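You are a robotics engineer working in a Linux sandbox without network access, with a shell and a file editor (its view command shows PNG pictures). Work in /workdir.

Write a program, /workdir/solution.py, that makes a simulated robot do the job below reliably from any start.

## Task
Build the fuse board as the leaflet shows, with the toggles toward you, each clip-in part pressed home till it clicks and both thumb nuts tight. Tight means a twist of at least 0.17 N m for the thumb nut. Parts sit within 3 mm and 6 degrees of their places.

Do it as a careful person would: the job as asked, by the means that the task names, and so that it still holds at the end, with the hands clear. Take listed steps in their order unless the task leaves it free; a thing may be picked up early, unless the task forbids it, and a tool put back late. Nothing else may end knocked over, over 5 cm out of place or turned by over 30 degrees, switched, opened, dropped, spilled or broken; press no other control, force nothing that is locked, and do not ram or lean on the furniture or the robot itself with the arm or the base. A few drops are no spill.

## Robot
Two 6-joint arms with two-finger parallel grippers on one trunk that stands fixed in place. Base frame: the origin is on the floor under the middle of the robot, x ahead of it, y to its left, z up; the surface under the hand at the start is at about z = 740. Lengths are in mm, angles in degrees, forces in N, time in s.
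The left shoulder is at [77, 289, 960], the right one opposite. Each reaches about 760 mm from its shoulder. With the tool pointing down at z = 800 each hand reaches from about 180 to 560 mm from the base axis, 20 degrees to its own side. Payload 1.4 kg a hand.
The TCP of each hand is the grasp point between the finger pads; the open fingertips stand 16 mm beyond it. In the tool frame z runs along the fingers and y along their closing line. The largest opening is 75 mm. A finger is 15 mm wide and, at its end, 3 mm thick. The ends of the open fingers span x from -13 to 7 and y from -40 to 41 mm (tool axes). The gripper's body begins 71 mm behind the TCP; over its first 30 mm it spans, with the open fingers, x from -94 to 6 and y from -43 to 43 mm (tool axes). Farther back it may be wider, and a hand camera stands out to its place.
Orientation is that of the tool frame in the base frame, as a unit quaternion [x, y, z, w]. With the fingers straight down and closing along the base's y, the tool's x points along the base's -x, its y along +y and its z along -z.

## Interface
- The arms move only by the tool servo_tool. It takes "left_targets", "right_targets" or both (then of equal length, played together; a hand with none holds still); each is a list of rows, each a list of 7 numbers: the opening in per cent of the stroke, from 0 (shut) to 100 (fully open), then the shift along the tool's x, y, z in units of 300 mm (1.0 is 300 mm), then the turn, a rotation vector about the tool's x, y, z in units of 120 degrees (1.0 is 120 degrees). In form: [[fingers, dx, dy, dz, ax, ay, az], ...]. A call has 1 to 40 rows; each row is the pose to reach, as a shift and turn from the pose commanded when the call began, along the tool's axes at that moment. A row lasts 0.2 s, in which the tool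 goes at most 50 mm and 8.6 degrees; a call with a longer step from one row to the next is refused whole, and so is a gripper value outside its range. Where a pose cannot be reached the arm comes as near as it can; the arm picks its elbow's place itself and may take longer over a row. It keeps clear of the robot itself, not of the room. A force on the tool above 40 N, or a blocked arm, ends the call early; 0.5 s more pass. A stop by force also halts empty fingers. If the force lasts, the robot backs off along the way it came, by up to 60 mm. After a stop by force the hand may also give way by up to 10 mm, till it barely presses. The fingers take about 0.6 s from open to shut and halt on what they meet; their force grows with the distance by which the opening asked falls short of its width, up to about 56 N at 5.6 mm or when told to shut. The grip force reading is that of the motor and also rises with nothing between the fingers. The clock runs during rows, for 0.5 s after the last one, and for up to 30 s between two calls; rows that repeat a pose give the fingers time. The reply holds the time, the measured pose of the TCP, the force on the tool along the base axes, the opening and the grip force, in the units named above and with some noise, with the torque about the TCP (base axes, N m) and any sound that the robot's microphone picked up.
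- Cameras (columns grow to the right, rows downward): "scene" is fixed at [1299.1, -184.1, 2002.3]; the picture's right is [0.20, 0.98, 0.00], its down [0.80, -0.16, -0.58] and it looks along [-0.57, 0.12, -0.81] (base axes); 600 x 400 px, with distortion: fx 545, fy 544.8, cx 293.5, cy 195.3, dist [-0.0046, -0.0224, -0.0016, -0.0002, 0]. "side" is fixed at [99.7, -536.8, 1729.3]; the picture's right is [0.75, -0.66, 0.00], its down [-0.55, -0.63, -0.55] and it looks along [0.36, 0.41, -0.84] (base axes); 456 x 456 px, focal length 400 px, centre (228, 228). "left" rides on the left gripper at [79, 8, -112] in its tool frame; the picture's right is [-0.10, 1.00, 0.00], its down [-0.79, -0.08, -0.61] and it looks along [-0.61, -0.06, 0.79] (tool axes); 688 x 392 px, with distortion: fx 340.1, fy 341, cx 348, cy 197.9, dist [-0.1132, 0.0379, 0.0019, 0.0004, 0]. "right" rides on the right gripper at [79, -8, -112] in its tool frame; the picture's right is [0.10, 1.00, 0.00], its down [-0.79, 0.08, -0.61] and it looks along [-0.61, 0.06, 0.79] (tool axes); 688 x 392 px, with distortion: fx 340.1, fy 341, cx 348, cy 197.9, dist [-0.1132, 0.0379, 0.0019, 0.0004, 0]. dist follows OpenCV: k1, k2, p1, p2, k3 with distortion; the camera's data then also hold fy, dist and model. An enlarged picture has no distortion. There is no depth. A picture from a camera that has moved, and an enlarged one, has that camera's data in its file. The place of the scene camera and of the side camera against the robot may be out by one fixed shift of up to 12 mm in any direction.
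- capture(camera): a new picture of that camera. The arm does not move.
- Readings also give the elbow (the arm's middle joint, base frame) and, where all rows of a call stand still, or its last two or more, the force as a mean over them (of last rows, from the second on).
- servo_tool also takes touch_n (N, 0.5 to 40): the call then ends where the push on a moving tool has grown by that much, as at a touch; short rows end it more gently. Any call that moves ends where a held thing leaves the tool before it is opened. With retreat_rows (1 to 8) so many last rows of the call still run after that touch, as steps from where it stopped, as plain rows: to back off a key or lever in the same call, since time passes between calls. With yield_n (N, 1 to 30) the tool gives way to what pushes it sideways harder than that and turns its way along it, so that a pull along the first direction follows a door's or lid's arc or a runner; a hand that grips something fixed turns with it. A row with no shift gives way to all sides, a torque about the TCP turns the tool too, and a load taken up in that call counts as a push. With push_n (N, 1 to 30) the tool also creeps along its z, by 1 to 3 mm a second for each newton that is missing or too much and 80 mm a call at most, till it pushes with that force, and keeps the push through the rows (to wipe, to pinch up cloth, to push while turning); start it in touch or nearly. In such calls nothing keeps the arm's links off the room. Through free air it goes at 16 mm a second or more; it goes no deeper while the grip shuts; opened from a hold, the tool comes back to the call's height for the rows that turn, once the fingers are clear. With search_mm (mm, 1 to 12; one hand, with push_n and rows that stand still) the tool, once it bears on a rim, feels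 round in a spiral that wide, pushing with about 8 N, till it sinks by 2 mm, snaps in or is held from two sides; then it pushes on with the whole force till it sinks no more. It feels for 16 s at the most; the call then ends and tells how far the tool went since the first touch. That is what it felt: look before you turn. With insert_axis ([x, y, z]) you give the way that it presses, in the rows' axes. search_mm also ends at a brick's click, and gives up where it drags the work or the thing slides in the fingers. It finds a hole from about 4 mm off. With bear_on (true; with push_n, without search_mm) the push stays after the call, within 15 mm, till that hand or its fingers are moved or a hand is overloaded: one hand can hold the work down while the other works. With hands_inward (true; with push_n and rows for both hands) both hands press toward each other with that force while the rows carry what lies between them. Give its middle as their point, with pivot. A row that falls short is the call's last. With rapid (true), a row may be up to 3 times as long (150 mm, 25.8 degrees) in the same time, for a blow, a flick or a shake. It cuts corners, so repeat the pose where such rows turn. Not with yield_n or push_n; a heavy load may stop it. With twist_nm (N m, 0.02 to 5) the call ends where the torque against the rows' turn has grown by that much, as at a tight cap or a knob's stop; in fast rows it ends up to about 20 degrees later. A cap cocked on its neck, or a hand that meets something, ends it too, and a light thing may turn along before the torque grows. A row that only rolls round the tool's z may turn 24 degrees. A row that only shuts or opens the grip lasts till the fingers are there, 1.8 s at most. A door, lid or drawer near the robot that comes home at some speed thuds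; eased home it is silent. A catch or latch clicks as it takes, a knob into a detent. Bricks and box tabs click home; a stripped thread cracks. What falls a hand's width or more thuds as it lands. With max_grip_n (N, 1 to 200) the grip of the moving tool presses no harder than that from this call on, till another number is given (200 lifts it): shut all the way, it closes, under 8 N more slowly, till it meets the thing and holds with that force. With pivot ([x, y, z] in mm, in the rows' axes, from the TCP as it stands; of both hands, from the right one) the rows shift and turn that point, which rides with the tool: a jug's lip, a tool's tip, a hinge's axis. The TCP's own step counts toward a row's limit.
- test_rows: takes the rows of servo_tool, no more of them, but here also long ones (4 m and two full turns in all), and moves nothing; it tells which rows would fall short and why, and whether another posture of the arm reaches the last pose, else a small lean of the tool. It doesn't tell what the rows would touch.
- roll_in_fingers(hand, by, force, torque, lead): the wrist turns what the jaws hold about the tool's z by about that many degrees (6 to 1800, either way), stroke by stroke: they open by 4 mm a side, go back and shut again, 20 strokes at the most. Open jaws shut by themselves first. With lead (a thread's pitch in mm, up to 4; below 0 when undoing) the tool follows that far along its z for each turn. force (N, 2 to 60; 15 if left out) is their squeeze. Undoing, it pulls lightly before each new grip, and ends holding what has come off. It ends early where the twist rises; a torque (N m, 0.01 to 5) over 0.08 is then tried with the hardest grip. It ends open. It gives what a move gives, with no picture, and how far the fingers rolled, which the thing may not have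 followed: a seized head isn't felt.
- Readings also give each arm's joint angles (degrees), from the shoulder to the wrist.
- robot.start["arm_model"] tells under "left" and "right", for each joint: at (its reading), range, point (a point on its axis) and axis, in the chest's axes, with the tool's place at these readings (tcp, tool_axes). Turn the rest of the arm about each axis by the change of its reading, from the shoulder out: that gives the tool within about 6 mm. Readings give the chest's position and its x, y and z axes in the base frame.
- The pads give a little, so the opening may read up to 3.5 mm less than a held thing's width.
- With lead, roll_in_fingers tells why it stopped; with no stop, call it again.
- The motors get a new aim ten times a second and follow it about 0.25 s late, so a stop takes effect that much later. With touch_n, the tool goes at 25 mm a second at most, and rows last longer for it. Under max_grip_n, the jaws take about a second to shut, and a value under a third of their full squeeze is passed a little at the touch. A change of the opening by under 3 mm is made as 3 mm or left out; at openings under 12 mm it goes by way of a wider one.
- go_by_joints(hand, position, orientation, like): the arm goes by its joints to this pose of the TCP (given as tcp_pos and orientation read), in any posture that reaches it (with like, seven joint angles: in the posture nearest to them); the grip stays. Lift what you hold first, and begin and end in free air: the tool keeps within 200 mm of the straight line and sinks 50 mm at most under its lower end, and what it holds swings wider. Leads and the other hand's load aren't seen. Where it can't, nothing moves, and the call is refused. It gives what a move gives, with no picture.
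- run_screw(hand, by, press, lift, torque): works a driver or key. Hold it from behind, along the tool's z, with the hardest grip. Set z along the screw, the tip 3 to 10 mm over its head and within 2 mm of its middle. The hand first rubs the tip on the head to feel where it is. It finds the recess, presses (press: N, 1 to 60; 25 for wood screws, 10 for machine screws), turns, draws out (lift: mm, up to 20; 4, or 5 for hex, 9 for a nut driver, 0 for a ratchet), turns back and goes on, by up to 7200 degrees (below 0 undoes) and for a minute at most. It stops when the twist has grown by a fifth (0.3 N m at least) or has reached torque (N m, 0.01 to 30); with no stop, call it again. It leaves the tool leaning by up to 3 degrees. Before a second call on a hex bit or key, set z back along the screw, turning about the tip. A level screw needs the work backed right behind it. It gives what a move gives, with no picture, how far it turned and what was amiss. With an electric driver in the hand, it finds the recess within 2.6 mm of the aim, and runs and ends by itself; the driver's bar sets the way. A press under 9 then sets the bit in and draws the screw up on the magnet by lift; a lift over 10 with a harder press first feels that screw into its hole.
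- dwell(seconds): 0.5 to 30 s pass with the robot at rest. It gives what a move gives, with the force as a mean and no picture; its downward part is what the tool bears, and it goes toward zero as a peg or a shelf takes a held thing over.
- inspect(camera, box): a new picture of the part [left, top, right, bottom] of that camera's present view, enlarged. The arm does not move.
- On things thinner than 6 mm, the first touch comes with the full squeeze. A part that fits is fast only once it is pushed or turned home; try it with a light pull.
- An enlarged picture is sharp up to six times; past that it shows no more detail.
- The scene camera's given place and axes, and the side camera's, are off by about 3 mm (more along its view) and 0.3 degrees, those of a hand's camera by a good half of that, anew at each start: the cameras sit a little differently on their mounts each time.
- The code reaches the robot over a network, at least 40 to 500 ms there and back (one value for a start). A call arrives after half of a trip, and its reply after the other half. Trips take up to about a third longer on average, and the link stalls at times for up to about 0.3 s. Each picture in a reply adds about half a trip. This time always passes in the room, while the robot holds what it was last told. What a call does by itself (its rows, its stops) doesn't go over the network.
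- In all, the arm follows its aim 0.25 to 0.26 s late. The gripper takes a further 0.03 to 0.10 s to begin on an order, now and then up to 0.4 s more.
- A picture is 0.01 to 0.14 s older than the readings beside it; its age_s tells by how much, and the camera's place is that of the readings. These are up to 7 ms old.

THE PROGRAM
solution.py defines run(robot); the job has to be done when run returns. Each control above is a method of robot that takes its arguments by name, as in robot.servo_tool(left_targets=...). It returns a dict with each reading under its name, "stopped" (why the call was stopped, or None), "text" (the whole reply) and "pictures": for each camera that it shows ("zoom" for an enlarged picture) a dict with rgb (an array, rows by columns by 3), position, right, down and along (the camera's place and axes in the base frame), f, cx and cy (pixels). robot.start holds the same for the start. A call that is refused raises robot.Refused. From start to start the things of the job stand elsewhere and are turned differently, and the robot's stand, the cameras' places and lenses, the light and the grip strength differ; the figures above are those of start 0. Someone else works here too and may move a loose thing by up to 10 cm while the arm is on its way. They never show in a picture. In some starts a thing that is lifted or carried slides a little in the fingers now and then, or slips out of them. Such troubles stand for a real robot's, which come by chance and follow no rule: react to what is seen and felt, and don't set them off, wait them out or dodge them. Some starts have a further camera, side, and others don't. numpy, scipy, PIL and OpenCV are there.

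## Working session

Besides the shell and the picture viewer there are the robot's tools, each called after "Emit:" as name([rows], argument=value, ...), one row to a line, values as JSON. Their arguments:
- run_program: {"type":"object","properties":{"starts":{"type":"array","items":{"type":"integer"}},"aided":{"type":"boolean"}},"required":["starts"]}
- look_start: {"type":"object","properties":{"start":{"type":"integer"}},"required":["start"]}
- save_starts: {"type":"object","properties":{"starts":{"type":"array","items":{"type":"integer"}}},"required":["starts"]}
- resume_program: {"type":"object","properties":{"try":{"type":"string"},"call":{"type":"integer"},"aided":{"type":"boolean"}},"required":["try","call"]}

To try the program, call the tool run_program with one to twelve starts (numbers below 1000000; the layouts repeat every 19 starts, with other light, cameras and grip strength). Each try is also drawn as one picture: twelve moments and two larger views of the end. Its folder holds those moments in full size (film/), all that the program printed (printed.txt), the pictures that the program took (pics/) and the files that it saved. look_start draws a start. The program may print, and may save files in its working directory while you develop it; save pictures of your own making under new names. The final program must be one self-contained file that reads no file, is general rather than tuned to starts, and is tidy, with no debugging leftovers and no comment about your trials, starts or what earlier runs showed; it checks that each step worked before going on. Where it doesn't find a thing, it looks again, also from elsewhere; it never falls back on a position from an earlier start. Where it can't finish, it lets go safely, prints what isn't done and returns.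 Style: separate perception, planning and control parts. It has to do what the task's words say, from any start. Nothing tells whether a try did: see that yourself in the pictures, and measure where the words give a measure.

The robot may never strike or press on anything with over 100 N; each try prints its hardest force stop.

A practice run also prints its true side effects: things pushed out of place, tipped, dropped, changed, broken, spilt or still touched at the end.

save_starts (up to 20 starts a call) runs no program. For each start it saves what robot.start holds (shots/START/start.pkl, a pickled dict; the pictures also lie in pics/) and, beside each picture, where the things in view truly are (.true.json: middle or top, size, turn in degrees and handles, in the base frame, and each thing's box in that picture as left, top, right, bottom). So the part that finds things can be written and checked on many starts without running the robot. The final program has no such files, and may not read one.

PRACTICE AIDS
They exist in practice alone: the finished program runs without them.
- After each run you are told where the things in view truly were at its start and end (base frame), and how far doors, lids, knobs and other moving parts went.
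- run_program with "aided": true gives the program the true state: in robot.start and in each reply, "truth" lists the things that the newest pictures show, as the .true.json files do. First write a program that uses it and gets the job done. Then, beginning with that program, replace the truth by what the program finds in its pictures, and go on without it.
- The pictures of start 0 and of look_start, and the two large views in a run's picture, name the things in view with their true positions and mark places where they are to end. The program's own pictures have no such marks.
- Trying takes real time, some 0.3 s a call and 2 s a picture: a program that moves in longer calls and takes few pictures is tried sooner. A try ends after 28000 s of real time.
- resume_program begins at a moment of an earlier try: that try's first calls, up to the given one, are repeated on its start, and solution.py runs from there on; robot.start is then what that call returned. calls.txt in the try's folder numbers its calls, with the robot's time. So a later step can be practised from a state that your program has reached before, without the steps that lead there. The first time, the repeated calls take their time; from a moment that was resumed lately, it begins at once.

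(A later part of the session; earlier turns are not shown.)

```bash
cd /workdir && cat src/10_geometry.py src/20_models.py
```

```text
import functools
import itertools
from dataclasses import dataclass, field

import cv2
import numpy as np
from scipy.spatial.transform import Rotation


class Trouble(Exception):
    """A step did not go as planned."""


class Lost(Trouble):
    """A part is not where it was thought to be."""

    def __init__(self, part, how):
        super().__init__(f'the {part.kind.name} {how}')
        self.part = part


# ======================================================================================
# Geometry. Lengths are in mm, angles in degrees, poses are 4 x 4 matrices.
# ======================================================================================

X, Y, Z = np.eye(3)


def turn_about(axis, angle):
    """Rotation about the axis with this index; an array of angles gives an array of rotations."""
    angle = np.radians(angle)
    i, j = (axis + 1) % 3, (axis + 2) % 3
    result = np.zeros(np.shape(angle) + (3, 3))
    result[..., axis, axis] = 1
    result[..., i, i] = result[..., j, j] = np.cos(angle)
    result[..., j, i], result[..., i, j] = np.sin(angle), -np.sin(angle)
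    return result


rot_x, rot_y, rot_z = (functools.partial(turn_about, axis) for axis in range(3))


def rotation(vector):
    return cv2.Rodrigues(np.radians(np.asarray(vector, float)))[0]


def rotation_vector(matrix):
    return Rotation.from_matrix(matrix).as_rotvec(degrees=True)


def pose(turn=np.eye(3), place=(0, 0, 0)):
    result = np.zeros(np.broadcast_shapes(np.shape(turn)[:-2], np.shape(place)[:-1]) + (4, 4))
    result[..., :3, :3], result[..., :3, 3], result[..., 3, 3] = turn, place, 1
    return result


def shift(*offset):
    return pose(place=np.ravel(offset))


def inverse(frame):
    back = np.swapaxes(frame[..., :3, :3], -1, -2)
    return pose(back, -(back @ frame[..., :3, 3:])[..., 0])


def apply(frame, points):
    turned = np.asarray(points, float) @ np.swapaxes(frame[..., :3, :3], -1, -2)
    return turned + (frame[:3, 3] if frame.ndim == 2 else frame[..., None, :3, 3])


def twist(step):
    """The small pose given by three shifts and a rotation vector."""
    return pose(rotation(step[3:]), step[:3])


def untwist(frame):
    return np.concatenate([frame[..., :3, 3], rotation_vector(frame[..., :3, :3])], -1)


def blend(first, second, share):
    return first @ twist(untwist(inverse(first) @ second) * share)


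def norm(vectors):
    return np.linalg.norm(vectors, axis=-1)


def unit(vectors):
    return vectors / np.maximum(norm(vectors), 1e-9)[..., None]


def heading(vector):
    return np.degrees(np.arctan2(vector[1], vector[0]))


def angle_between(first, second):
    return np.degrees(np.arccos(np.clip(unit(first) @ unit(second), -1, 1)))


class Solid:
    """A convex body between two parallel outlines with equally many corners."""

    def __init__(self, paint, bottom, top):
        count = len(bottom)
        self.paint = paint
        self.corners = np.vstack([bottom, top]).astype(float)
        self.centre = self.corners.mean(0)
        ring, after = np.arange(count), (np.arange(count) + 1) % count
        a, b, c = (self.corners[np.r_[i]] for i in ((ring, 0, count), (after, 1, count + 1), (ring + count, 2, count + 2)))
        normals = unit(np.cross(b - a, c - a))
        normals *= np.sign(np.sum(normals * (a - self.centre), 1))[:, None]
        self.planes = np.c_[normals, -np.sum(normals * a, 1)]
        self.ends = np.c_[np.r_[ring, ring + count, after], np.r_[after, after + count, after + count]]
        self.sides = normals[np.c_[np.r_[ring, ring, ring], np.r_[0 * ring + count, 0 * ring + count + 1, after]]]

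    def moved(self, frame):
        return Solid(self.paint, *np.split(apply(frame, self.corners), 2))

    def skin(self, spacing):
        """Points spread over the surface."""
        def between(first, second):
            return np.linspace(first, second, int(np.ceil(norm(second - first).max() / spacing)) + 1)

        rings = np.stack(np.split(self.corners, 2), 1)
        bottom, top = np.vstack([between(a, b)[:-1] for a, b in zip(rings, np.roll(rings, -1, 0))]).swapaxes(0, 1)
        sheets = between(bottom, top), between(bottom, bottom.mean(0)), between(top, top.mean(0))
        points = np.vstack([sheet.reshape(-1, 3) for sheet in sheets])
        return points[np.unique(np.round(points / spacing / .7), axis=0, return_index=True)[1]]


def prism(paint, outline, axis, low, high):
    """An outline in the other two axes, drawn out along one axis."""
    return Solid(paint, *(np.insert(np.array(outline, float), axis, end, axis=1) for end in (low, high)))


def box(paint, x, y, z):
    """A box; each extent is a pair of limits or half of a centred length."""
    (x0, x1), (y0, y1), (z0, z1) = ((-e, e) if np.isscalar(e) else e for e in (x, y, z))
    return prism(paint, [(x0, y0), (x1, y0), (x1, y1), (x0, y1)], 2, z0, z1)


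def disc(paint, x, y, radius, z, facets=20, top_radius=None):
    angles = np.arange(facets) * 2 * np.pi / facets
    return Solid(paint, *(np.c_[x + r * np.cos(angles), y + r * np.sin(angles), np.full(facets, height)]
                          for r, height in zip((radius, top_radius or radius), z)))


def collar(paint, x, y, profile, facets=14):
    """The solids made by sweeping a profile of radii and heights round an upright axis."""
    rims = [[(x + r * np.cos(a), y + r * np.sin(a), z) for r, z in profile] for a in np.linspace(0, 2 * np.pi, facets + 1)]
    return [Solid(paint, first, second) for first, second in zip(rims, rims[1:])]


def walls(paint, x, y, half_x, half_y, thickness, z):
    """The four walls of a rectangular frame."""
    return [wall for s in (-1, 1) for wall in (
        box(paint, (x - half_x, x + half_x), (y + s * half_y, y + s * (half_y - thickness)), z),
        box(paint, (x + s * half_x, x + s * (half_x - thickness)), (y - half_y, y + half_y), z))]


class Shape:
    """A rigid thing made of painted convex solids."""

    def __init__(self, solids):
        self.solids = solids
        self.paints = np.array([s.paint for s in solids])
        self.centres = np.array([s.centre for s in solids])
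        self.radii = np.array([norm(s.corners - s.centre).max() for s in solids])
        self.planes = np.tile([0, 0, 0, -1e6], (len(solids), max(len(s.planes) for s in solids), 1))
        for index, solid in enumerate(solids):
            self.planes[index, :len(solid.planes)] = solid.planes
        self.corners = np.vstack([s.corners for s in solids])
        starts = np.cumsum([0] + [len(s.corners) for s in solids])
        self.ends = np.vstack([s.ends + start for s, start in zip(solids, starts)])
        self.sides = np.vstack([s.sides for s in solids])
        self.low, self.high = self.corners.min(0), self.corners.max(0)
        self.middle = (self.low + self.high) / 2
        self.radius = norm(self.corners - self.middle).max()

    def skin(self, spacing):
        return np.vstack([solid.skin(spacing) for solid in self.solids])

    def gaps(self, points, limit):
        """How far points lie outside, up to a limit; below zero inside."""
        result = np.full(len(points), float(limit))
        near = np.nonzero(np.all((points > self.low - limit) & (points < self.high + limit), 1))[0]
        close = np.c_[points[near], np.ones(len(near))].T
        result[near] = functools.reduce(np.minimum, ((solid.planes @ close).max(0) for solid in self.solids), limit)
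        return result

    def trace(self, eye, rays):
        """Distance, paint and surface normal where unit rays from the eye first hit."""
        distance, paint, normal = np.full(len(rays), np.inf), np.zeros(len(rays), int), np.zeros((len(rays), 3))
        offsets = self.centres - eye
        ray, solid = np.nonzero(norm(offsets) ** 2 - (rays @ offsets.T) ** 2 < self.radii ** 2)
        slope = np.einsum('nkc,nc->nk', self.planes[solid, :, :3], rays[ray]) + 1e-12
        reach = -(self.planes @ np.r_[eye, 1])[solid] / slope
        entries = np.where(slope < 0, reach, -np.inf)
        entry, face = entries.max(1), entries.argmax(1)
        hits = np.nonzero((entry < np.where(slope > 0, reach, np.inf).min(1)) & (entry > 0))[0]
        hits = hits[np.argsort(-entry[hits])]
        distance[ray[hits]], paint[ray[hits]] = entry[hits], self.paints[solid[hits]]
        normal[ray[hits]] = self.planes[solid[hits], face[hits], :3]
        return distance, paint, normal


# ======================================================================================
# Models: the robot's arms and hands
# ======================================================================================

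TABLE = 740
SIDES = {'left': 1, 'right': -1}
JOINT_LIMITS = np.array([[-148, 173], [-88, 118], [24, 175], [-88, 88], [2, 178], [-118, 118]], float)
JOINT_AXES = (2, 1, 1, 1, 0, 2)
JOINT_STIFFNESS = np.array([80, 80, 80, 10, 10, 10]) * 1000 * np.pi / 180       # N mm per degree
LINKS = ((20, 0, 0), (0, 0, 264), (-60, 0, 245), (0, 0, 74), (0, 0, 35.3), (44, 0, 131))
STROKE = 75
FINGERTIP = 16
FINGER_SECTIONS = ((16, -6.5, 3), (0, -20, 5.5), (-20, -37, 10), (-40, -57, 18), (-54, -94, 24), (-62, -94, 25))
CAMERA_MOUNTS = {side: pose(rot_z(-174.4 * side) @ rot_y(37.71) @ rot_z(-90), (79, 7.85 * side, -111.93)) for side in (1, -1)}

(WOOD, WHITE, DARK, STEEL, BRASS, SLATE, GREY, CLEAR, RED, BLUE, GREEN, ORANGE, PURPLE, YELLOW) = range(14)
# Each paint's red, green and blue, and how much its brightness, saturation and hue vary.
PALETTE, PAINT_SPREADS = np.split(np.array([
    (1.1, .92, .7, .22, .07, .035), (1.46, 1.4, 1.3, .22, .07, .035), (.26, .26, .26, .27, .08, .05),
    (.81, .83, .8, .25, .07, .045), (.89, .64, .26, .3, .17, .06), (.67, .68, .68, .13, .05, .035),
    (1.06, 1.03, 1, .15, .05, .035), (1.02, .98, .92, .1, .05, .035), (1.09, .33, .3, .3, .32, .1),
    (.36, .6, 1.04, .22, .22, .08), (.44, .9, .53, .22, .26, .09), (1.63, .76, .33, .22, .3, .11),
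    (.75, .51, .96, .2, .18, .08), (1.79, 1.37, .35, .22, .42, .07)], np.float32), 2, 1)


def joint_signs(side):
    return np.array([-side, 1, 1, 1, -side, -side])


def arm_frames(side, joints):
    """The frames of the six joints and of the tool, for one posture or an array of them."""
    angles = (np.asarray(joints) - [0, 0, 0, 0, 90, 0]) * joint_signs(side)
    frames = [pose(rot_z(angles[..., 0]), (60, 300 * side, 960))]
    for index in range(1, 6):
        frames.append(frames[-1] @ pose(turn_about(JOINT_AXES[index], angles[..., index]), LINKS[index - 1]))
    return np.stack(frames + [frames[-1] @ shift(LINKS[5])], -3)


def tool_pose(side, joints):
    return arm_frames(side, joints)[..., 6, :, :]


def solve_joints(side, tools):
    """The elbow-up postures for tool poses; not a number where they are too far away."""
    turn = tools[..., :3, :3]
    wrist = tools[..., :3, 3] - turn @ np.add(LINKS[4], LINKS[5]) - [60, 300 * side, 960]
    azimuth = np.degrees(np.arctan2(wrist[..., 1], wrist[..., 0]))
    local = rot_z(-azimuth) @ turn
    swing = np.degrees(np.arcsin(np.clip(-local[..., 1, 2], -1, 1)))
    pitch = np.arctan2(local[..., 0, 2], local[..., 2, 2]) % (2 * np.pi)
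    roll = np.degrees(np.arctan2(local[..., 1, 0], local[..., 1, 1]))
    out = norm(wrist[..., :2]) - LINKS[0][0] - LINKS[3][2] * np.sin(pitch)
    up = wrist[..., 2] - LINKS[3][2] * np.cos(pitch)
    upper, lower = norm(LINKS[1]), norm(LINKS[2])
    cosine = (out ** 2 + up ** 2 - upper ** 2 - lower ** 2) / (2 * upper * lower)
    bend = np.arccos(np.where(np.abs(cosine) <= 1, cosine, np.nan))
    shoulder = np.degrees(np.arctan2(out, up) - np.arctan2(lower * np.sin(bend), upper + lower * np.cos(bend)))
    elbow = np.degrees(bend + np.arctan2(-LINKS[2][0], LINKS[2][2]))
    return np.stack([-side * azimuth, shoulder, elbow, np.degrees(pitch) - shoulder - elbow,
                     90 - side * swing, -side * roll], -1)


def jacobian(side, joints, point):
    """Shift of a point that rides with the tool, and the tool's turn, per degree of each joint."""
    frames = arm_frames(side, joints)[:6]
    axes = frames[range(6), :3, JOINT_AXES] * joint_signs(side)[:, None]
    return np.c_[np.radians(np.cross(axes, point - frames[:, :3, 3])), axes].T


def pointing_down(yaw=0, lean=0, swing=0):
    """A tool orientation whose camera looks toward the yaw, with the fingers leaning that way and sideways."""
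    return rot_z(yaw) @ rot_y(180 - np.asarray(lean)) @ rot_x(swing)


def finger_solids(side, opening, grow=0):
    rings = [[(x, side * (opening / 2 + y), z + grow) for x, y in (
        (back - grow, -grow), (6 + grow, -grow), (6 + grow, thickness + grow), (back - grow, thickness + grow))]
        for z, back, thickness in FINGER_SECTIONS]
    return [Solid(DARK, first, second) for first, second in zip(rings, rings[1:])]


PALM = [box(DARK, (-94, 8), 46, (-92, -62)), disc(DARK, -44, 0, 31, (-190, -92), 8),
        box(DARK, (-20, 76), 20, (-128, -116))]
CAMERA_BODY = box(DARK, (70, 98), 21, (-133, -104))


@functools.cache
def hand_shape(opening):
    return Shape(finger_solids(1, opening) + finger_solids(-1, opening) + PALM + [CAMERA_BODY])


@functools.cache
def hand_in_view(opening):
    """What of its own hand a camera sees, slightly enlarged."""
    return Shape(finger_solids(1, opening, 1) + finger_solids(-1, opening, 1) + [box(DARK, (-94, 14), 62, (-92, -58))])


def hand_skin():
    """Points on the shut hand, the side to which each opens, and the extra room that each needs."""
    finger = np.vstack([s.skin(spacing) for s, spacing in zip(finger_solids(1, 0), (4.5, 8, 14, 22, 28))])
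    body = Shape(PALM + [CAMERA_BODY]).skin(28)
    points = np.vstack([finger, finger * [1, -1, 1], body])
    sides = np.repeat([1, -1, 0], [len(finger), len(finger), len(body)])
    return points, sides, np.clip(-points[:, 2] * .08, 0, 7)


HAND_POINTS, HAND_SIDES, HAND_ROOM = hand_skin()


def hand_points(tools, openings):
    local = HAND_POINTS + np.multiply.outer(np.multiply.outer(openings, HAND_SIDES / 2), Y)
    return apply(tools, local)


LINK_SHAPES = [(index, Shape([solid])) for index, solid in (
    (0, box(DARK, (-50, 70), 50, (-70, 55))), (1, box(DARK, 40, 42, (50, 300))),
    (2, box(DARK, (-95, 30), 40, (-30, 100))), (2, box(DARK, (-95, -25), 38, (100, 275))),
    (3, box(DARK, 38, 45, (-35, 45))), (3, box(DARK, (-100, 38), 34, (42, 106))))]
LINK_POINTS = [(index, shape.skin(40)) for index, shape in LINK_SHAPES[1:]]
TRUNK = Shape([box(DARK, (-200, 172), 455, (700, 890)), box(DARK, (-100, 60), 50, (890, 1700))])


# ======================================================================================
# Models: the board and its parts. The board's x runs to the robot's right and its y away
# from the robot; a part's origin is the middle of its underside as it sits on the board.
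# ======================================================================================

STUDS = ((-112, -64), (112, 64))
GROMMET_HOLES = ((-60, 68), (0, 68), (60, 68))
SOCKETS = {BLUE: (-46, -72), GREEN: (50, -72)}
PLATE, RAIL_SEAT, HOOD_TOP, STUD_TOP = 17, 18.55, 67, 76.5


def board_shape():
    solids = [box(WOOD, 152, 108, (0, 12)), box(WHITE, 135, 94.8, (12, PLATE)), box(STEEL, 108.3, 17.5, (22.25, 24.55))]
    solids += walls(WHITE, 0, 0, 131, 91, 2, (PLATE, 22.7))
    solids += [box(WHITE, (s * 101.3, s * 108.8), 16, (PLATE, 30.5)) for s in (-1, 1)]
    solids += [disc(STEEL, s * 143.1, t * 99.1, 4.5, (12, 12.6), 12) for s in (-1, 1) for t in (-1, 1)]
    for paint, place in SOCKETS.items():
        solids += walls(paint, *place, 43.55, 10.5, 2.8, (PLATE, 20.75))
    for place in STUDS:
        solids += [disc(WHITE, *place, 8.1, (PLATE, 62.3)), disc(WHITE, *place, 8.1, (62.3, 63.7), top_radius=6.8),
                   disc(STEEL, *place, 2.9, (62.3, STUD_TOP), 12)]
    for place in GROMMET_HOLES:
        solids += collar(WHITE, *place, [(10.7, PLATE), (14.9, PLATE), (14.9, 22.75), (11.9, 22.75), (10.7, 20.8)])
        solids += [disc(DARK, *place, 11, (PLATE, PLATE + .1))]
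    return Shape(solids)


BOARD = board_shape()
BOARD_HULL = Shape([box(WOOD, 152, 108, (0, 12)), box(WHITE, 135, 95, (12, 21)), box(STEEL, 108, 17.5, (20, 24.5)),
                    box(WHITE, 75, (53, 83), (20, 22.8)), *walls(WHITE, 0, 0, 131, 91, 2, (20, 22.7))]
                   + [box(WHITE, (s * 101.3, s * 108.8), 16, (20, 30.5)) for s in (-1, 1)]
                   + [disc(WHITE, *place, 8.7, (20, STUD_TOP), 8) for place in STUDS])


def rail_feet(paint, half_width, half_length, taper):
    def outline(side, half, inner, z):
        return [(-half, side * inner, z), (half, side * inner, z), (half, side * half_length, z), (-half, side * half_length, z)]

    levels = ((half_width - taper, 20.2, 0), (half_width - .6 * taper, 17.8, 2.4), (half_width, 17.8, 6))
    return [Solid(paint, outline(side, *low), outline(side, *high)) for side in (-1, 1) for low, high in zip(levels, levels[1:])]


@dataclass(frozen=True)
class Faces:
    """Two parallel faces to grip: their centre, the way across, their distance and their half sizes."""
    centre: tuple
    across: np.ndarray
    width: float
    along: np.ndarray
    half: tuple


@dataclass(eq=False)
class Kind:
    """A sort of part: its telling paint, how it looks, what room it takes, how it can lie and where it can be held."""
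    name: str
    key: int
    shape: Shape
    hull: Shape
    faces: list
    rests: list
    twins: tuple = (0,)
    squeeze: float = 200

    def __post_init__(self):
        self.twins = pose(rot_z(self.twins))
        self.skin = self.hull.skin(max(6, self.hull.radius / 8))
        self.key_points = np.vstack([solid.skin(max(2, self.hull.radius / 20)) for solid in self.shape.solids if solid.paint == self.key])
        self.round = len(self.twins) > 2
        self.rests = [self.resting(turn) for turn in self.rests]

    def resting(self, turn):
        """The pose with this turn whose lowest point is at zero, with its middle over the origin."""
        middle = turn @ self.shape.middle
        return pose(turn, (-middle[0], -middle[1], -(self.shape.corners @ turn[2]).min()))


UPRIGHT = np.eye(3)
ON_FLANK = [rot_y(90), rot_y(-90)]
ALL_ROUND = range(0, 360, 15)


def module(name, paint, poles):
    half = 8.9 * poles
    body = [box(WHITE, half, 42, (6, 43.7)), box(WHITE, half, 22.5, (43.7, 65.5))]
    solids = body + rail_feet(WHITE, half, 42, 1.5) + [
        box(paint, half - 1, (-20.5, -.8), (65.5, 65.7)),
        prism(paint, [(-17, 65.5), (-6.2, 65.5), (-14, 72.8), (-17.9, 71.3)], 0, 3 - half, half - 3)]
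    for side, x in itertools.product((-1, 1), (0,) if poles == 1 else (-9, 9)):
        solids += [disc(DARK, x, side * 33, 3.6, (43.7, 43.8), 14), disc(STEEL, x, side * 33, 2.7, (43.7, 43.9), 14),
                   box(DARK, (x - 4, x + 4), (side * 42, side * 42.1), (17.6, 27.9))]
    hull = [box(WHITE, half, (s * 17.8, s * 42), (0, 6)) for s in (-1, 1)] + body
    hull += [box(paint, half - 3, (-18, -6), (65.5, 73))]
    faces = [Faces((0, 0, 54.6), Y, 45, X, (half, 10.9)), Faces((0, 0, 48), X, 2 * half, Y, (22.5, 17.5)),
             Faces((0, 0, 25), X, 2 * half, Y, (42, 18.5))]
    faces += [Faces((0, s * 32, 21.85), Z, 43.7, X, (half - 1, 9.5)) for s in (-1, 1)]
    return Kind(name, paint, Shape(solids), Shape(hull), faces, [UPRIGHT, *ON_FLANK])


def end_stop():
    body = box(SLATE, 4.9, 24, (6, 36))
    hull = [body] + [box(SLATE, 4.9, (s * 17.8, s * 24), (0, 6)) for s in (-1, 1)]
    faces = [Faces((0, 0, 19), Y, 48, Z, (17, 4.9)), Faces((0, 0, 21), X, 9.8, Y, (24, 15)), Faces((0, 0, 21), Z, 30, Y, (16, 4.9))]
    return Kind('end stop', SLATE, Shape([body] + rail_feet(SLATE, 4.9, 24, .3)), Shape(hull), faces, [UPRIGHT, ON_FLANK[0]], (0, 180))


def terminal_bar(name, paint):
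    hull = [box(paint, 40, 7, (0, 16)), box(BRASS, 34.7, 4.45, (16, 23.3))]
    holes = [box(DARK, (k * 9.4 - 1.9, k * 9.4 + 1.9), 4.55, (17.5, 21.4)) for k in range(-3, 4)]
    screws = [disc(STEEL, k * 9.4, 0, 2.5, (23.3, 24), 8) for k in range(-3, 4)]
    faces = [Faces((0, 0, 8), Y, 14, X, (40, 8)), Faces((0, 0, 11.8), Z, 23.6, X, (34.7, 5))]
    return Kind(name, paint, Shape(hull + holes + screws), Shape(hull), faces, [UPRIGHT, rot_x(90)], (0, 180))


def round_faces(radius, low, high):
    return [Faces((0, 0, (low + high) / 2), Y, 2 * radius, X, (3, (high - low) / 2))]


def grommet():
    solids = [disc(DARK, 0, 0, r, z) for r, z in ((10, (0, 6)), (14, (6, 15.8)), (10.2, (15.8, 19)), (7, (19, 22)), (4, (22, 25)))]
    hull = [disc(DARK, 0, 0, r, z, 12) for r, z in ((10, (0, 6)), (14, (6, 16)), (9, (16, 25)))]
    return Kind('grommet', DARK, Shape(solids), Shape(hull), round_faces(14, 6, 16), [UPRIGHT], ALL_ROUND)


def thumb_nut():
    solids = [disc(BRASS, 0, 0, 12.1, (0, 12)), disc(DARK, 0, 0, 3.25, (-.1, 12.1), 12)]
    return Kind('thumb nut', BRASS, Shape(solids), Shape([disc(BRASS, 0, 0, 12, (0, 12), 12)]), round_faces(12, 0, 12), [UPRIGHT], ALL_ROUND)


def hood():
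    top = (47.5, 50)
    handles = [box(GREY, 49.5, (s * 56.7, s * 69.4), (50, 64)) for s in (-1, 1)]
    solids = walls(WHITE, 0, 0, 135, 95, 2.5, (0, 50)) + handles + [disc(DARK, *place, 3.8, (50, 50.1), 14) for place in STUDS]
    solids += [plate for s in (-1, 1) for plate in (box(WHITE, 135, (s * 23, s * 95), top), box(WHITE, (s * 90.5, s * 135), 95, top))]
    faces = [Faces((0, s * 63.05, 57), Y, 12.7, X, (49.5, 7)) for s in (-1, 1)]
    return Kind('hood', GREY, Shape(solids), Shape([box(WHITE, 135, 95, (0, 50))] + handles), faces, [UPRIGHT], (0, 180))


def clear_cover():
    shape = Shape([box(CLEAR, 92.5, 25.7, (0, 28.5))])
    return Kind('clear cover', CLEAR, shape, shape, [Faces((0, 0, 14), Y, 51.4, X, (92, 14))], [UPRIGHT], (0, 180), 20)


def leaflet():
    """The leaflet on its stand; the origin is the middle of its lower edge."""
    shape = Shape([box(WHITE, 210, (0, 4), (0, 299)).moved(pose(rot_x(-25))), box(WHITE, 210, (0, 180), (0, 3))])
    hull = Shape([prism(WHITE, [(-6, 0), (122, 278), (135, 278), (186, 0)], 0, -216, 216)])
    return Kind('leaflet', WHITE, shape, hull, [], [UPRIGHT])


LEAFLET = leaflet()
BLUE_BAR, GREEN_BAR = terminal_bar('blue terminal bar', BLUE), terminal_bar('green terminal bar', GREEN)
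RED_SWITCH, BLUE_SWITCH = module('red main switch', RED, 2), module('blue safety switch', BLUE, 2)
GREEN_BREAKER, ORANGE_BREAKER, BLACK_BREAKER, PURPLE_BREAKER, YELLOW_BREAKER = (
    module(f'{name} breaker', paint, 1) for name, paint in
    (('green', GREEN), ('orange', ORANGE), ('black', DARK), ('purple', PURPLE), ('yellow', YELLOW)))
END_STOP, GROMMET, NUT, HOOD, COVER = end_stop(), grommet(), thumb_nut(), hood(), clear_cover()

# The leaflet's steps in their order: each part and its seat on the board.
RAIL_ROW = ((END_STOP, -95), (RED_SWITCH, -72), (BLUE_SWITCH, -36), (GREEN_BREAKER, -9), (ORANGE_BREAKER, 9),
            (BLACK_BREAKER, 27), (BLACK_BREAKER, 45), (PURPLE_BREAKER, 63), (YELLOW_BREAKER, 81), (END_STOP, 95))
ASSEMBLY = ([(BLUE_BAR, shift(*SOCKETS[BLUE], PLATE)), (GREEN_BAR, shift(*SOCKETS[GREEN], PLATE))]
            + [(GROMMET, shift(*place, PLATE)) for place in GROMMET_HOLES]
            + [(kind, shift(x, 0, RAIL_SEAT)) for kind, x in RAIL_ROW]
            + [(HOOD, shift(0, 0, PLATE))] + [(NUT, shift(*place, HOOD_TOP)) for place in STUDS]
            + [(COVER, shift(0, 0, HOOD_TOP))])
```

```bash
cd /workdir && cat src/30_vision.py src/40_calibration.py
```

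```text
# ======================================================================================
# Perception: pictures, and fitting a shape's edges to them
# ======================================================================================

EDGE_CONTRAST = .1


def opponent(rgb):
    """Brightness and two colour differences."""
    return rgb @ np.array([[1 / 3, 1.2, -.6], [1 / 3, -1.2, -.6], [1 / 3, 0, 1.2]], np.float32)


class View:
    """A picture without distortion, with the pose of its camera and whatever blocks its sight."""

    def __init__(self, picture):
        rgb, self.f = picture['rgb'], picture['f']
        self.centre = np.array([picture['cx'], picture['cy']]) - .5
        self.valid = np.ones(rgb.shape[:2], np.uint8)
        self.size = np.array(rgb.shape[1::-1])
        self.margin = self.size // 24 * ('dist' in picture)
        if 'dist' in picture:
            lens = np.array([[self.f, 0, self.centre[0]], [0, picture.get('fy', self.f), self.centre[1]], [0, 0, 1]])
            self.centre = self.centre + self.margin
            ideal = np.array([[self.f, 0, self.centre[0]], [0, self.f, self.centre[1]], [0, 0, 1]])
            size = (self.size + 2 * self.margin).tolist()
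            maps = cv2.initUndistortRectifyMap(lens, np.asarray(picture['dist']), None, ideal, size, cv2.CV_32FC1)
            rgb = cv2.remap(rgb, *maps, cv2.INTER_CUBIC, borderMode=cv2.BORDER_REPLICATE)
            self.valid = cv2.remap(self.valid, *maps, cv2.INTER_NEAREST)
        self.valid = cv2.erode(self.valid, np.ones((5, 5), np.uint8), borderValue=0)
        axes = np.c_[picture['right'], picture['down'], picture['along']]
        self.raw, self.frame = rgb, pose(Rotation.from_matrix(axes).as_matrix(), picture['position'])
        self.camera, self.balance = None, np.full(3, .01)
        self.blockers = []
        self.slopes = {}

    def project(self, points):
        local = apply(inverse(self.frame), points)
        return local[..., :2] / np.maximum(local[..., 2:], 1) * self.f + self.centre

    def rays(self, pixels):
        flat = (np.asarray(pixels) - self.centre) / self.f
        return unit(np.concatenate([flat, np.ones_like(flat[..., :1])], -1) @ self.frame[:3, :3].T)

    def on_plane(self, pixels, height):
        rays = self.rays(pixels)
        return self.frame[:3, 3] + rays * (height - self.frame[2, 3]) / np.minimum(rays[..., 2:], -1e-3)

    def box_round(self, points, closest=4):
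        """The box of the picture that shows these points, enlarged so many times at most."""
        pixels = self.project(points) - self.margin
        middle, size = (pixels.max(0) + pixels.min(0)) / 2, np.ptp(pixels, axis=0)
        half = self.size / 2 * np.clip(np.max(size / self.size), 1 / closest, 1)
        middle = np.clip(middle, half, self.size - half)
        return [round(edge) for edge in (*(middle - half), *(middle + half))]

    def covers(self, pixels):
        return self.lookup(self.valid, pixels, cv2.INTER_NEAREST) > 0

    def colours(self, points):
        pixels = self.project(points)
        return self.lookup(self.raw, pixels[self.covers(pixels)])

    @staticmethod
    def lookup(image, pixels, method=cv2.INTER_LINEAR):
        pixels = np.asarray(pixels, np.float32)
        count = pixels.size // 2
        grid = np.resize(pixels, (count // 512 + 1, 512, 2))
        values = cv2.remap(image, grid, None, method).reshape(-1, *image.shape[2:])
        return values[:count].reshape(pixels.shape[:-1] + image.shape[2:])

    def gradients(self, blur):
        if blur not in self.slopes:
            smooth = cv2.GaussianBlur(opponent((self.raw * self.balance).astype(np.float32)), (0, 0), blur)
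            self.slopes[blur] = [cv2.Scharr(smooth, -1, *order, scale=np.hypot(blur, 1) * 2.5 / 32) for order in ((1, 0), (0, 1))]
        return self.slopes[blur]

    def trace(self, things, pixels):
        """Distance, paint, normal and index of the nearest of some placed shapes along each pixel's ray."""
        rays = self.rays(pixels)
        best = [np.full(len(rays), np.inf), np.zeros(len(rays), int), np.zeros((len(rays), 3)), np.full(len(rays), -1)]
        for index, (shape, frame) in enumerate(things):
            eye, local = apply(inverse(frame), self.frame[:3, 3]), rays @ frame[:3, :3]
            offset = shape.middle - eye
            near = np.nonzero(offset @ offset - (local @ offset) ** 2 < shape.radius ** 2)[0]
            if len(near):
                distance, paint, normal = shape.trace(eye, local[near])
                nearer = distance < best[0][near]
                for store, values in zip(best, (distance, paint, normal, np.full(len(near), index))):
                    store[near[nearer]] = values[nearer]
        return best


class Outline:
    """Points on the edges of a placed shape that a view shows, and the contrast expected there."""

    def __init__(self, view, shape, frame, others=(), count=400, backdrop=WOOD):
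        eye = apply(inverse(frame), view.frame[:3, 3])
        tails, heads = shape.corners[shape.ends[:, 0]], shape.corners[shape.ends[:, 1]]
        facing = np.einsum('nkc,nc->nk', shape.sides, eye - tails) > 0
        sharp = np.sum(shape.sides[:, 0] * shape.sides[:, 1], 1) < .88
        spans = view.project(apply(frame, heads)) - view.project(apply(frame, tails))
        lengths = np.minimum(norm(spans), 900) * ((facing.any(1) & sharp) | (facing[:, 0] != facing[:, 1]))
        total = np.cumsum(lengths)
        marks = np.arange(.5, total[-1], max(2, total[-1] / count / 2))
        edge = np.searchsorted(total, marks)
        share = 1 - (total[edge] - marks) / lengths[edge]
        points = tails[edge] + share[:, None] * (heads - tails)[edge]
        pixels = view.project(apply(frame, points))
        normals = unit(spans[edge]) @ [[0, 1], [-1, 0]]
        things = [(shape, frame), *others, *view.blockers]
        seen = view.trace(things, np.vstack([pixels, pixels - 1.2 * normals, pixels + 1.2 * normals]))
        distance, paint, face, owner = (np.split(values, 3) for values in seen)
        depth = norm(points - eye)
        paints = [np.where(owner[k] < 0, backdrop, paint[k]) for k in (1, 2)]
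        step = np.abs(np.minimum(distance[1], 1e4) - np.minimum(distance[2], 1e4)) > 4 + 12 * depth / view.f
        crease = (np.sum(face[1] * face[2], 1) < .88) | step
        hidden = distance[0] < depth - .3
        for k in (1, 2):
            hidden |= (owner[k] > 0) & (distance[k] < depth - 6)
        keep = ~hidden & view.covers(pixels) & ((paints[0] != paints[1]) | crease)
        self.view, self.edge, self.share = view, edge[keep], share[keep]
        self.points, self.pixels, self.normals = points[keep], pixels[keep], normals[keep]
        self.contrast = opponent(PALETTE[paints[1][keep]] - PALETTE[paints[0][keep]])
        self.weights = np.where(norm(self.contrast) > 0, 1, .5)

    def motion(self, frame, pivot):
        """How far each point moves across its edge, in pixels, per unit of a twist in the pivot's frame."""
        local = apply(inverse(self.view.frame) @ frame, self.points)
        across = np.c_[self.normals, -np.sum(self.normals * local[:, :2], 1) / local[:, 2]] * self.view.f / local[:, 2:]
        across = across @ (inverse(self.view.frame) @ pivot)[:3, :3]
        return np.c_[across, np.radians(np.cross(apply(inverse(pivot) @ frame, self.points), across))]

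    def responses(self, reach, blur):
        """How well the picture shows each edge at offsets from -reach to reach steps of one blur."""
        offsets = np.arange(-reach, reach + 1) * blur
        pixels = self.pixels[:, None] + offsets[:, None] * self.normals[:, None]
        gx, gy = (self.view.lookup(image, pixels) for image in self.view.gradients(blur))
        nx, ny = self.normals[:, 0, None, None], self.normals[:, 1, None, None]
        across, along = gx * nx + gy * ny, norm(gy * nx - gx * ny)
        size = norm(across)
        agreement = np.einsum('nkc,nc->nk', across, unit(self.contrast)) / (size + 1e-6)
        agreement[norm(self.contrast) == 0] = 1
        return size * np.clip(1 - (along / (size + 1e-6)) ** 2, 0, 1) * np.clip(.5 + agreement, 0, 1)

    def candidates(self, reach, blur):
        """Offsets in pixels and strengths of the picture's edges near each point."""
        response = self.responses(reach + 1, blur)
        before, here, after = response[:, :-2], response[:, 1:-1], response[:, 2:]
        peak = (here > before) & (here >= after)
        fraction = np.where(peak, (before - after) / np.minimum(2 * (before + after - 2 * here), -1e-9), 0)
        return (np.arange(-reach, reach + 1) + fraction) * blur, peak * here ** 2 / (here ** 2 + EDGE_CONTRAST ** 2)


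@dataclass
class Fit:
    """A fitted pose, the share of its edges that the picture shows, and how firmly they hold it."""
    frame: np.ndarray
    score: float
    information: np.ndarray
    points: int


def search_step(outlines, motion, spread, blur):
    """The twist, within a spread, that best lays some outlines on their pictures' edges."""
    reach = 14
    response = np.vstack([outline.responses(reach, blur) for outline in outlines]) ** 2
    response *= np.concatenate([outline.weights for outline in outlines])[:, None] / (response + (1.5 * EDGE_CONTRAST) ** 2)
    random = np.random.default_rng(0)
    steps = random.normal(size=(3000, 6)) * spread
    for shrink in .35 * .7 ** np.arange(5):
        columns = np.clip(np.round(steps @ motion.T / blur).astype(int) + reach, 0, 2 * reach)
        best = steps[np.argsort(-response[np.arange(len(motion)), columns].sum(1))[:30]]
        steps = np.vstack([best, np.repeat(best, 25, 0) + random.normal(size=(750, 6)) * spread * shrink])
    return best[0]


def fit_pose(views, shape, frame, spread, others=(), pivot=None, count=400, backdrop=WOOD):
    """Lay a shape on some pictures. The spread is the doubt about each shift and turn in the pivot's axes."""
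    pivot = shift(apply(frame, shape.middle)) if pivot is None else pivot
    spread, step = np.array(spread, float), np.zeros(6)

    def traced():
        placed = pivot @ twist(step) @ inverse(pivot) @ frame
        outlines = [Outline(view, shape, placed, others, count, backdrop) for view in views]
        return outlines, np.vstack([np.zeros((0, 6))] + [outline.motion(placed, pivot @ shift(step[:3])) for outline in outlines])

    for doubt in (spread, .3 * spread, .1 * spread):
        outlines, motion = traced()
        pixels = np.sqrt(np.mean((motion * doubt) ** 2) * 6) if len(motion) > 12 else 0
        if pixels < 2.5:
            break
        step += search_step(outlines, motion, doubt, int(np.clip(pixels / 4.5 + 1, 2, 8)))
    for blur, reach in ((2, 4), (1, 5), (1, 3)):
        if len(motion) <= 12:
            return Fit(frame, 0, np.zeros((6, 6)), 0)
        offsets, strengths = map(np.vstack, zip(*(outline.candidates(reach, blur) for outline in outlines)))
        trust = np.concatenate([outline.weights for outline in outlines])
        change = np.zeros(6)
        for width in np.geomspace(reach * blur / 2.5, blur * .8, 8):
            misses = offsets - (motion @ change)[:, None]
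            votes = strengths * np.exp(-.5 * (misses / width) ** 2)
            support = votes.sum(1)
            weights = trust * support / (support + .15) * .3 / width ** 2
            information = (motion.T * weights) @ motion
            pull = motion.T @ (weights * (votes * misses).sum(1) / (support + 1e-9)) - (step + change) / spread ** 2
            change += np.linalg.solve(information + np.diag(spread ** -2), pull)
        step += change
        score, points = np.average(support, weights=trust), len(motion)
        if reach > 3:
            outlines, motion = traced()
    return Fit(pivot @ twist(step) @ inverse(pivot) @ frame, score, information, points)


# ======================================================================================
# Perception: where the arms and their cameras truly are
# ======================================================================================

GEAR_PLAY = np.array([.18, .06, .02, .02, .15, .07])


class ArmModel:
    """An arm as it truly is: with joint offsets, gear play, and errors in its camera's mount and its own."""

    SPREAD = np.r_[1, 1, 1, 2.5, 1.5, 2.8, [.06] * 6, 1.3, 1.3, 1.8, .15, .15, .15, 1.3, 1.3, 1.3, .25, .25, .03]

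    def __init__(self, side, errors):
        self.side, self.offsets, self.play = side, errors[:6], GEAR_PLAY + errors[6:12]
        self.mount = CAMERA_MOUNTS[side] @ twist(errors[12:18])
        self.limits = JOINT_LIMITS + self.offsets[:, None]
        # The readings are nearly right with the hand pointing down straight ahead of its shoulder.
        ahead = pose(pointing_down(), (400, 300 * side, 970))
        reached = tool_pose(side, solve_joints(side, ahead) + self.offsets)[:3, 3]
        self.usual_base = shift(ahead[:3, 3]) @ twist(errors[18:] + [0, 0, 0, 0, -.3, 0]) @ shift(-reached)
        self.base = self.usual_base         # set right for the place at hand when the board is seen from close by

    def joints(self, motors, slack):
        return motors + self.offsets - self.play * slack

    def frames(self, joints):
        return self.base @ arm_frames(self.side, joints)

    def tool(self, joints):
        return self.frames(joints)[..., 6, :, :]

    def solve(self, tools):
        return solve_joints(self.side, inverse(self.base) @ tools)

    def margins(self, joints):
        """How far each joint is from its nearer limit; below zero where there is no posture."""
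        return np.nan_to_num(np.minimum(joints - self.limits[:, 0], self.limits[:, 1] - joints), nan=-90)

    def body(self, joints, opening):
        """The placed shapes that make up the arm."""
        frames = self.frames(joints)
        return [(shape, frames[index]) for index, shape in LINK_SHAPES] + [(hand_shape(round(opening)), frames[6])]


class Calibration:
    """The models of both arms and the board's pose that best explain the hands' views of the board."""

    SPREAD = np.r_[ArmModel.SPREAD, ArmModel.SPREAD, 8, 8, .3, .15, .15, .5]
    SIGHTING_SPREAD = np.array([.4, .4, .45, .15, .12, .08])

    def __init__(self, board):
        self.restart(board)

    def restart(self, board):
        self.first_board = board
        self.values = np.zeros(len(self.SPREAD))
        self.sightings = []
        self.models, self.board = self.unpack(self.values)

    def unpack(self, values):
        models = {side: ArmModel(side, errors) for side, errors in zip((1, -1), np.split(values[:-6], 2))}
        return models, self.first_board @ twist(values[-6:])

    def add(self, side, motors, slack, camera, fit):
        doubt = np.diag(self.SIGHTING_SPREAD ** 2) + 4 * np.linalg.inv(fit.information + 1e-4 * np.eye(6))
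        self.sightings.append((side, motors, slack, inverse(camera) @ fit.frame, np.linalg.inv(np.linalg.cholesky(doubt))))
        for _ in range(3):
            misses = self.misses(self.values)
            weights = np.repeat(1 / (1 + np.sum(misses ** 2, 1) / 30), 6) if len(self.sightings) > 6 else 1
            slopes = np.array([(self.misses(self.values + nudge) - misses).ravel() for nudge in np.diag(self.SPREAD * .01)]) * 100
            pull = (slopes * weights) @ misses.ravel() + self.values / self.SPREAD
            self.values -= np.linalg.solve((slopes * weights) @ slopes.T + np.eye(len(pull)), pull) * self.SPREAD
        self.models, self.board = self.unpack(self.values)

    def misses(self, values):
        (models, board), result = self.unpack(values), []
        for side in {sighting[0] for sighting in self.sightings}:
            _, motors, slack, seen, scale = map(np.array, zip(*(s for s in self.sightings if s[0] == side)))
            model = models[side]
            miss = untwist(inverse(board) @ model.tool(model.joints(motors, slack)) @ model.mount @ seen)
            result.append((scale @ miss[..., None])[..., 0])
        return np.vstack(result)
```

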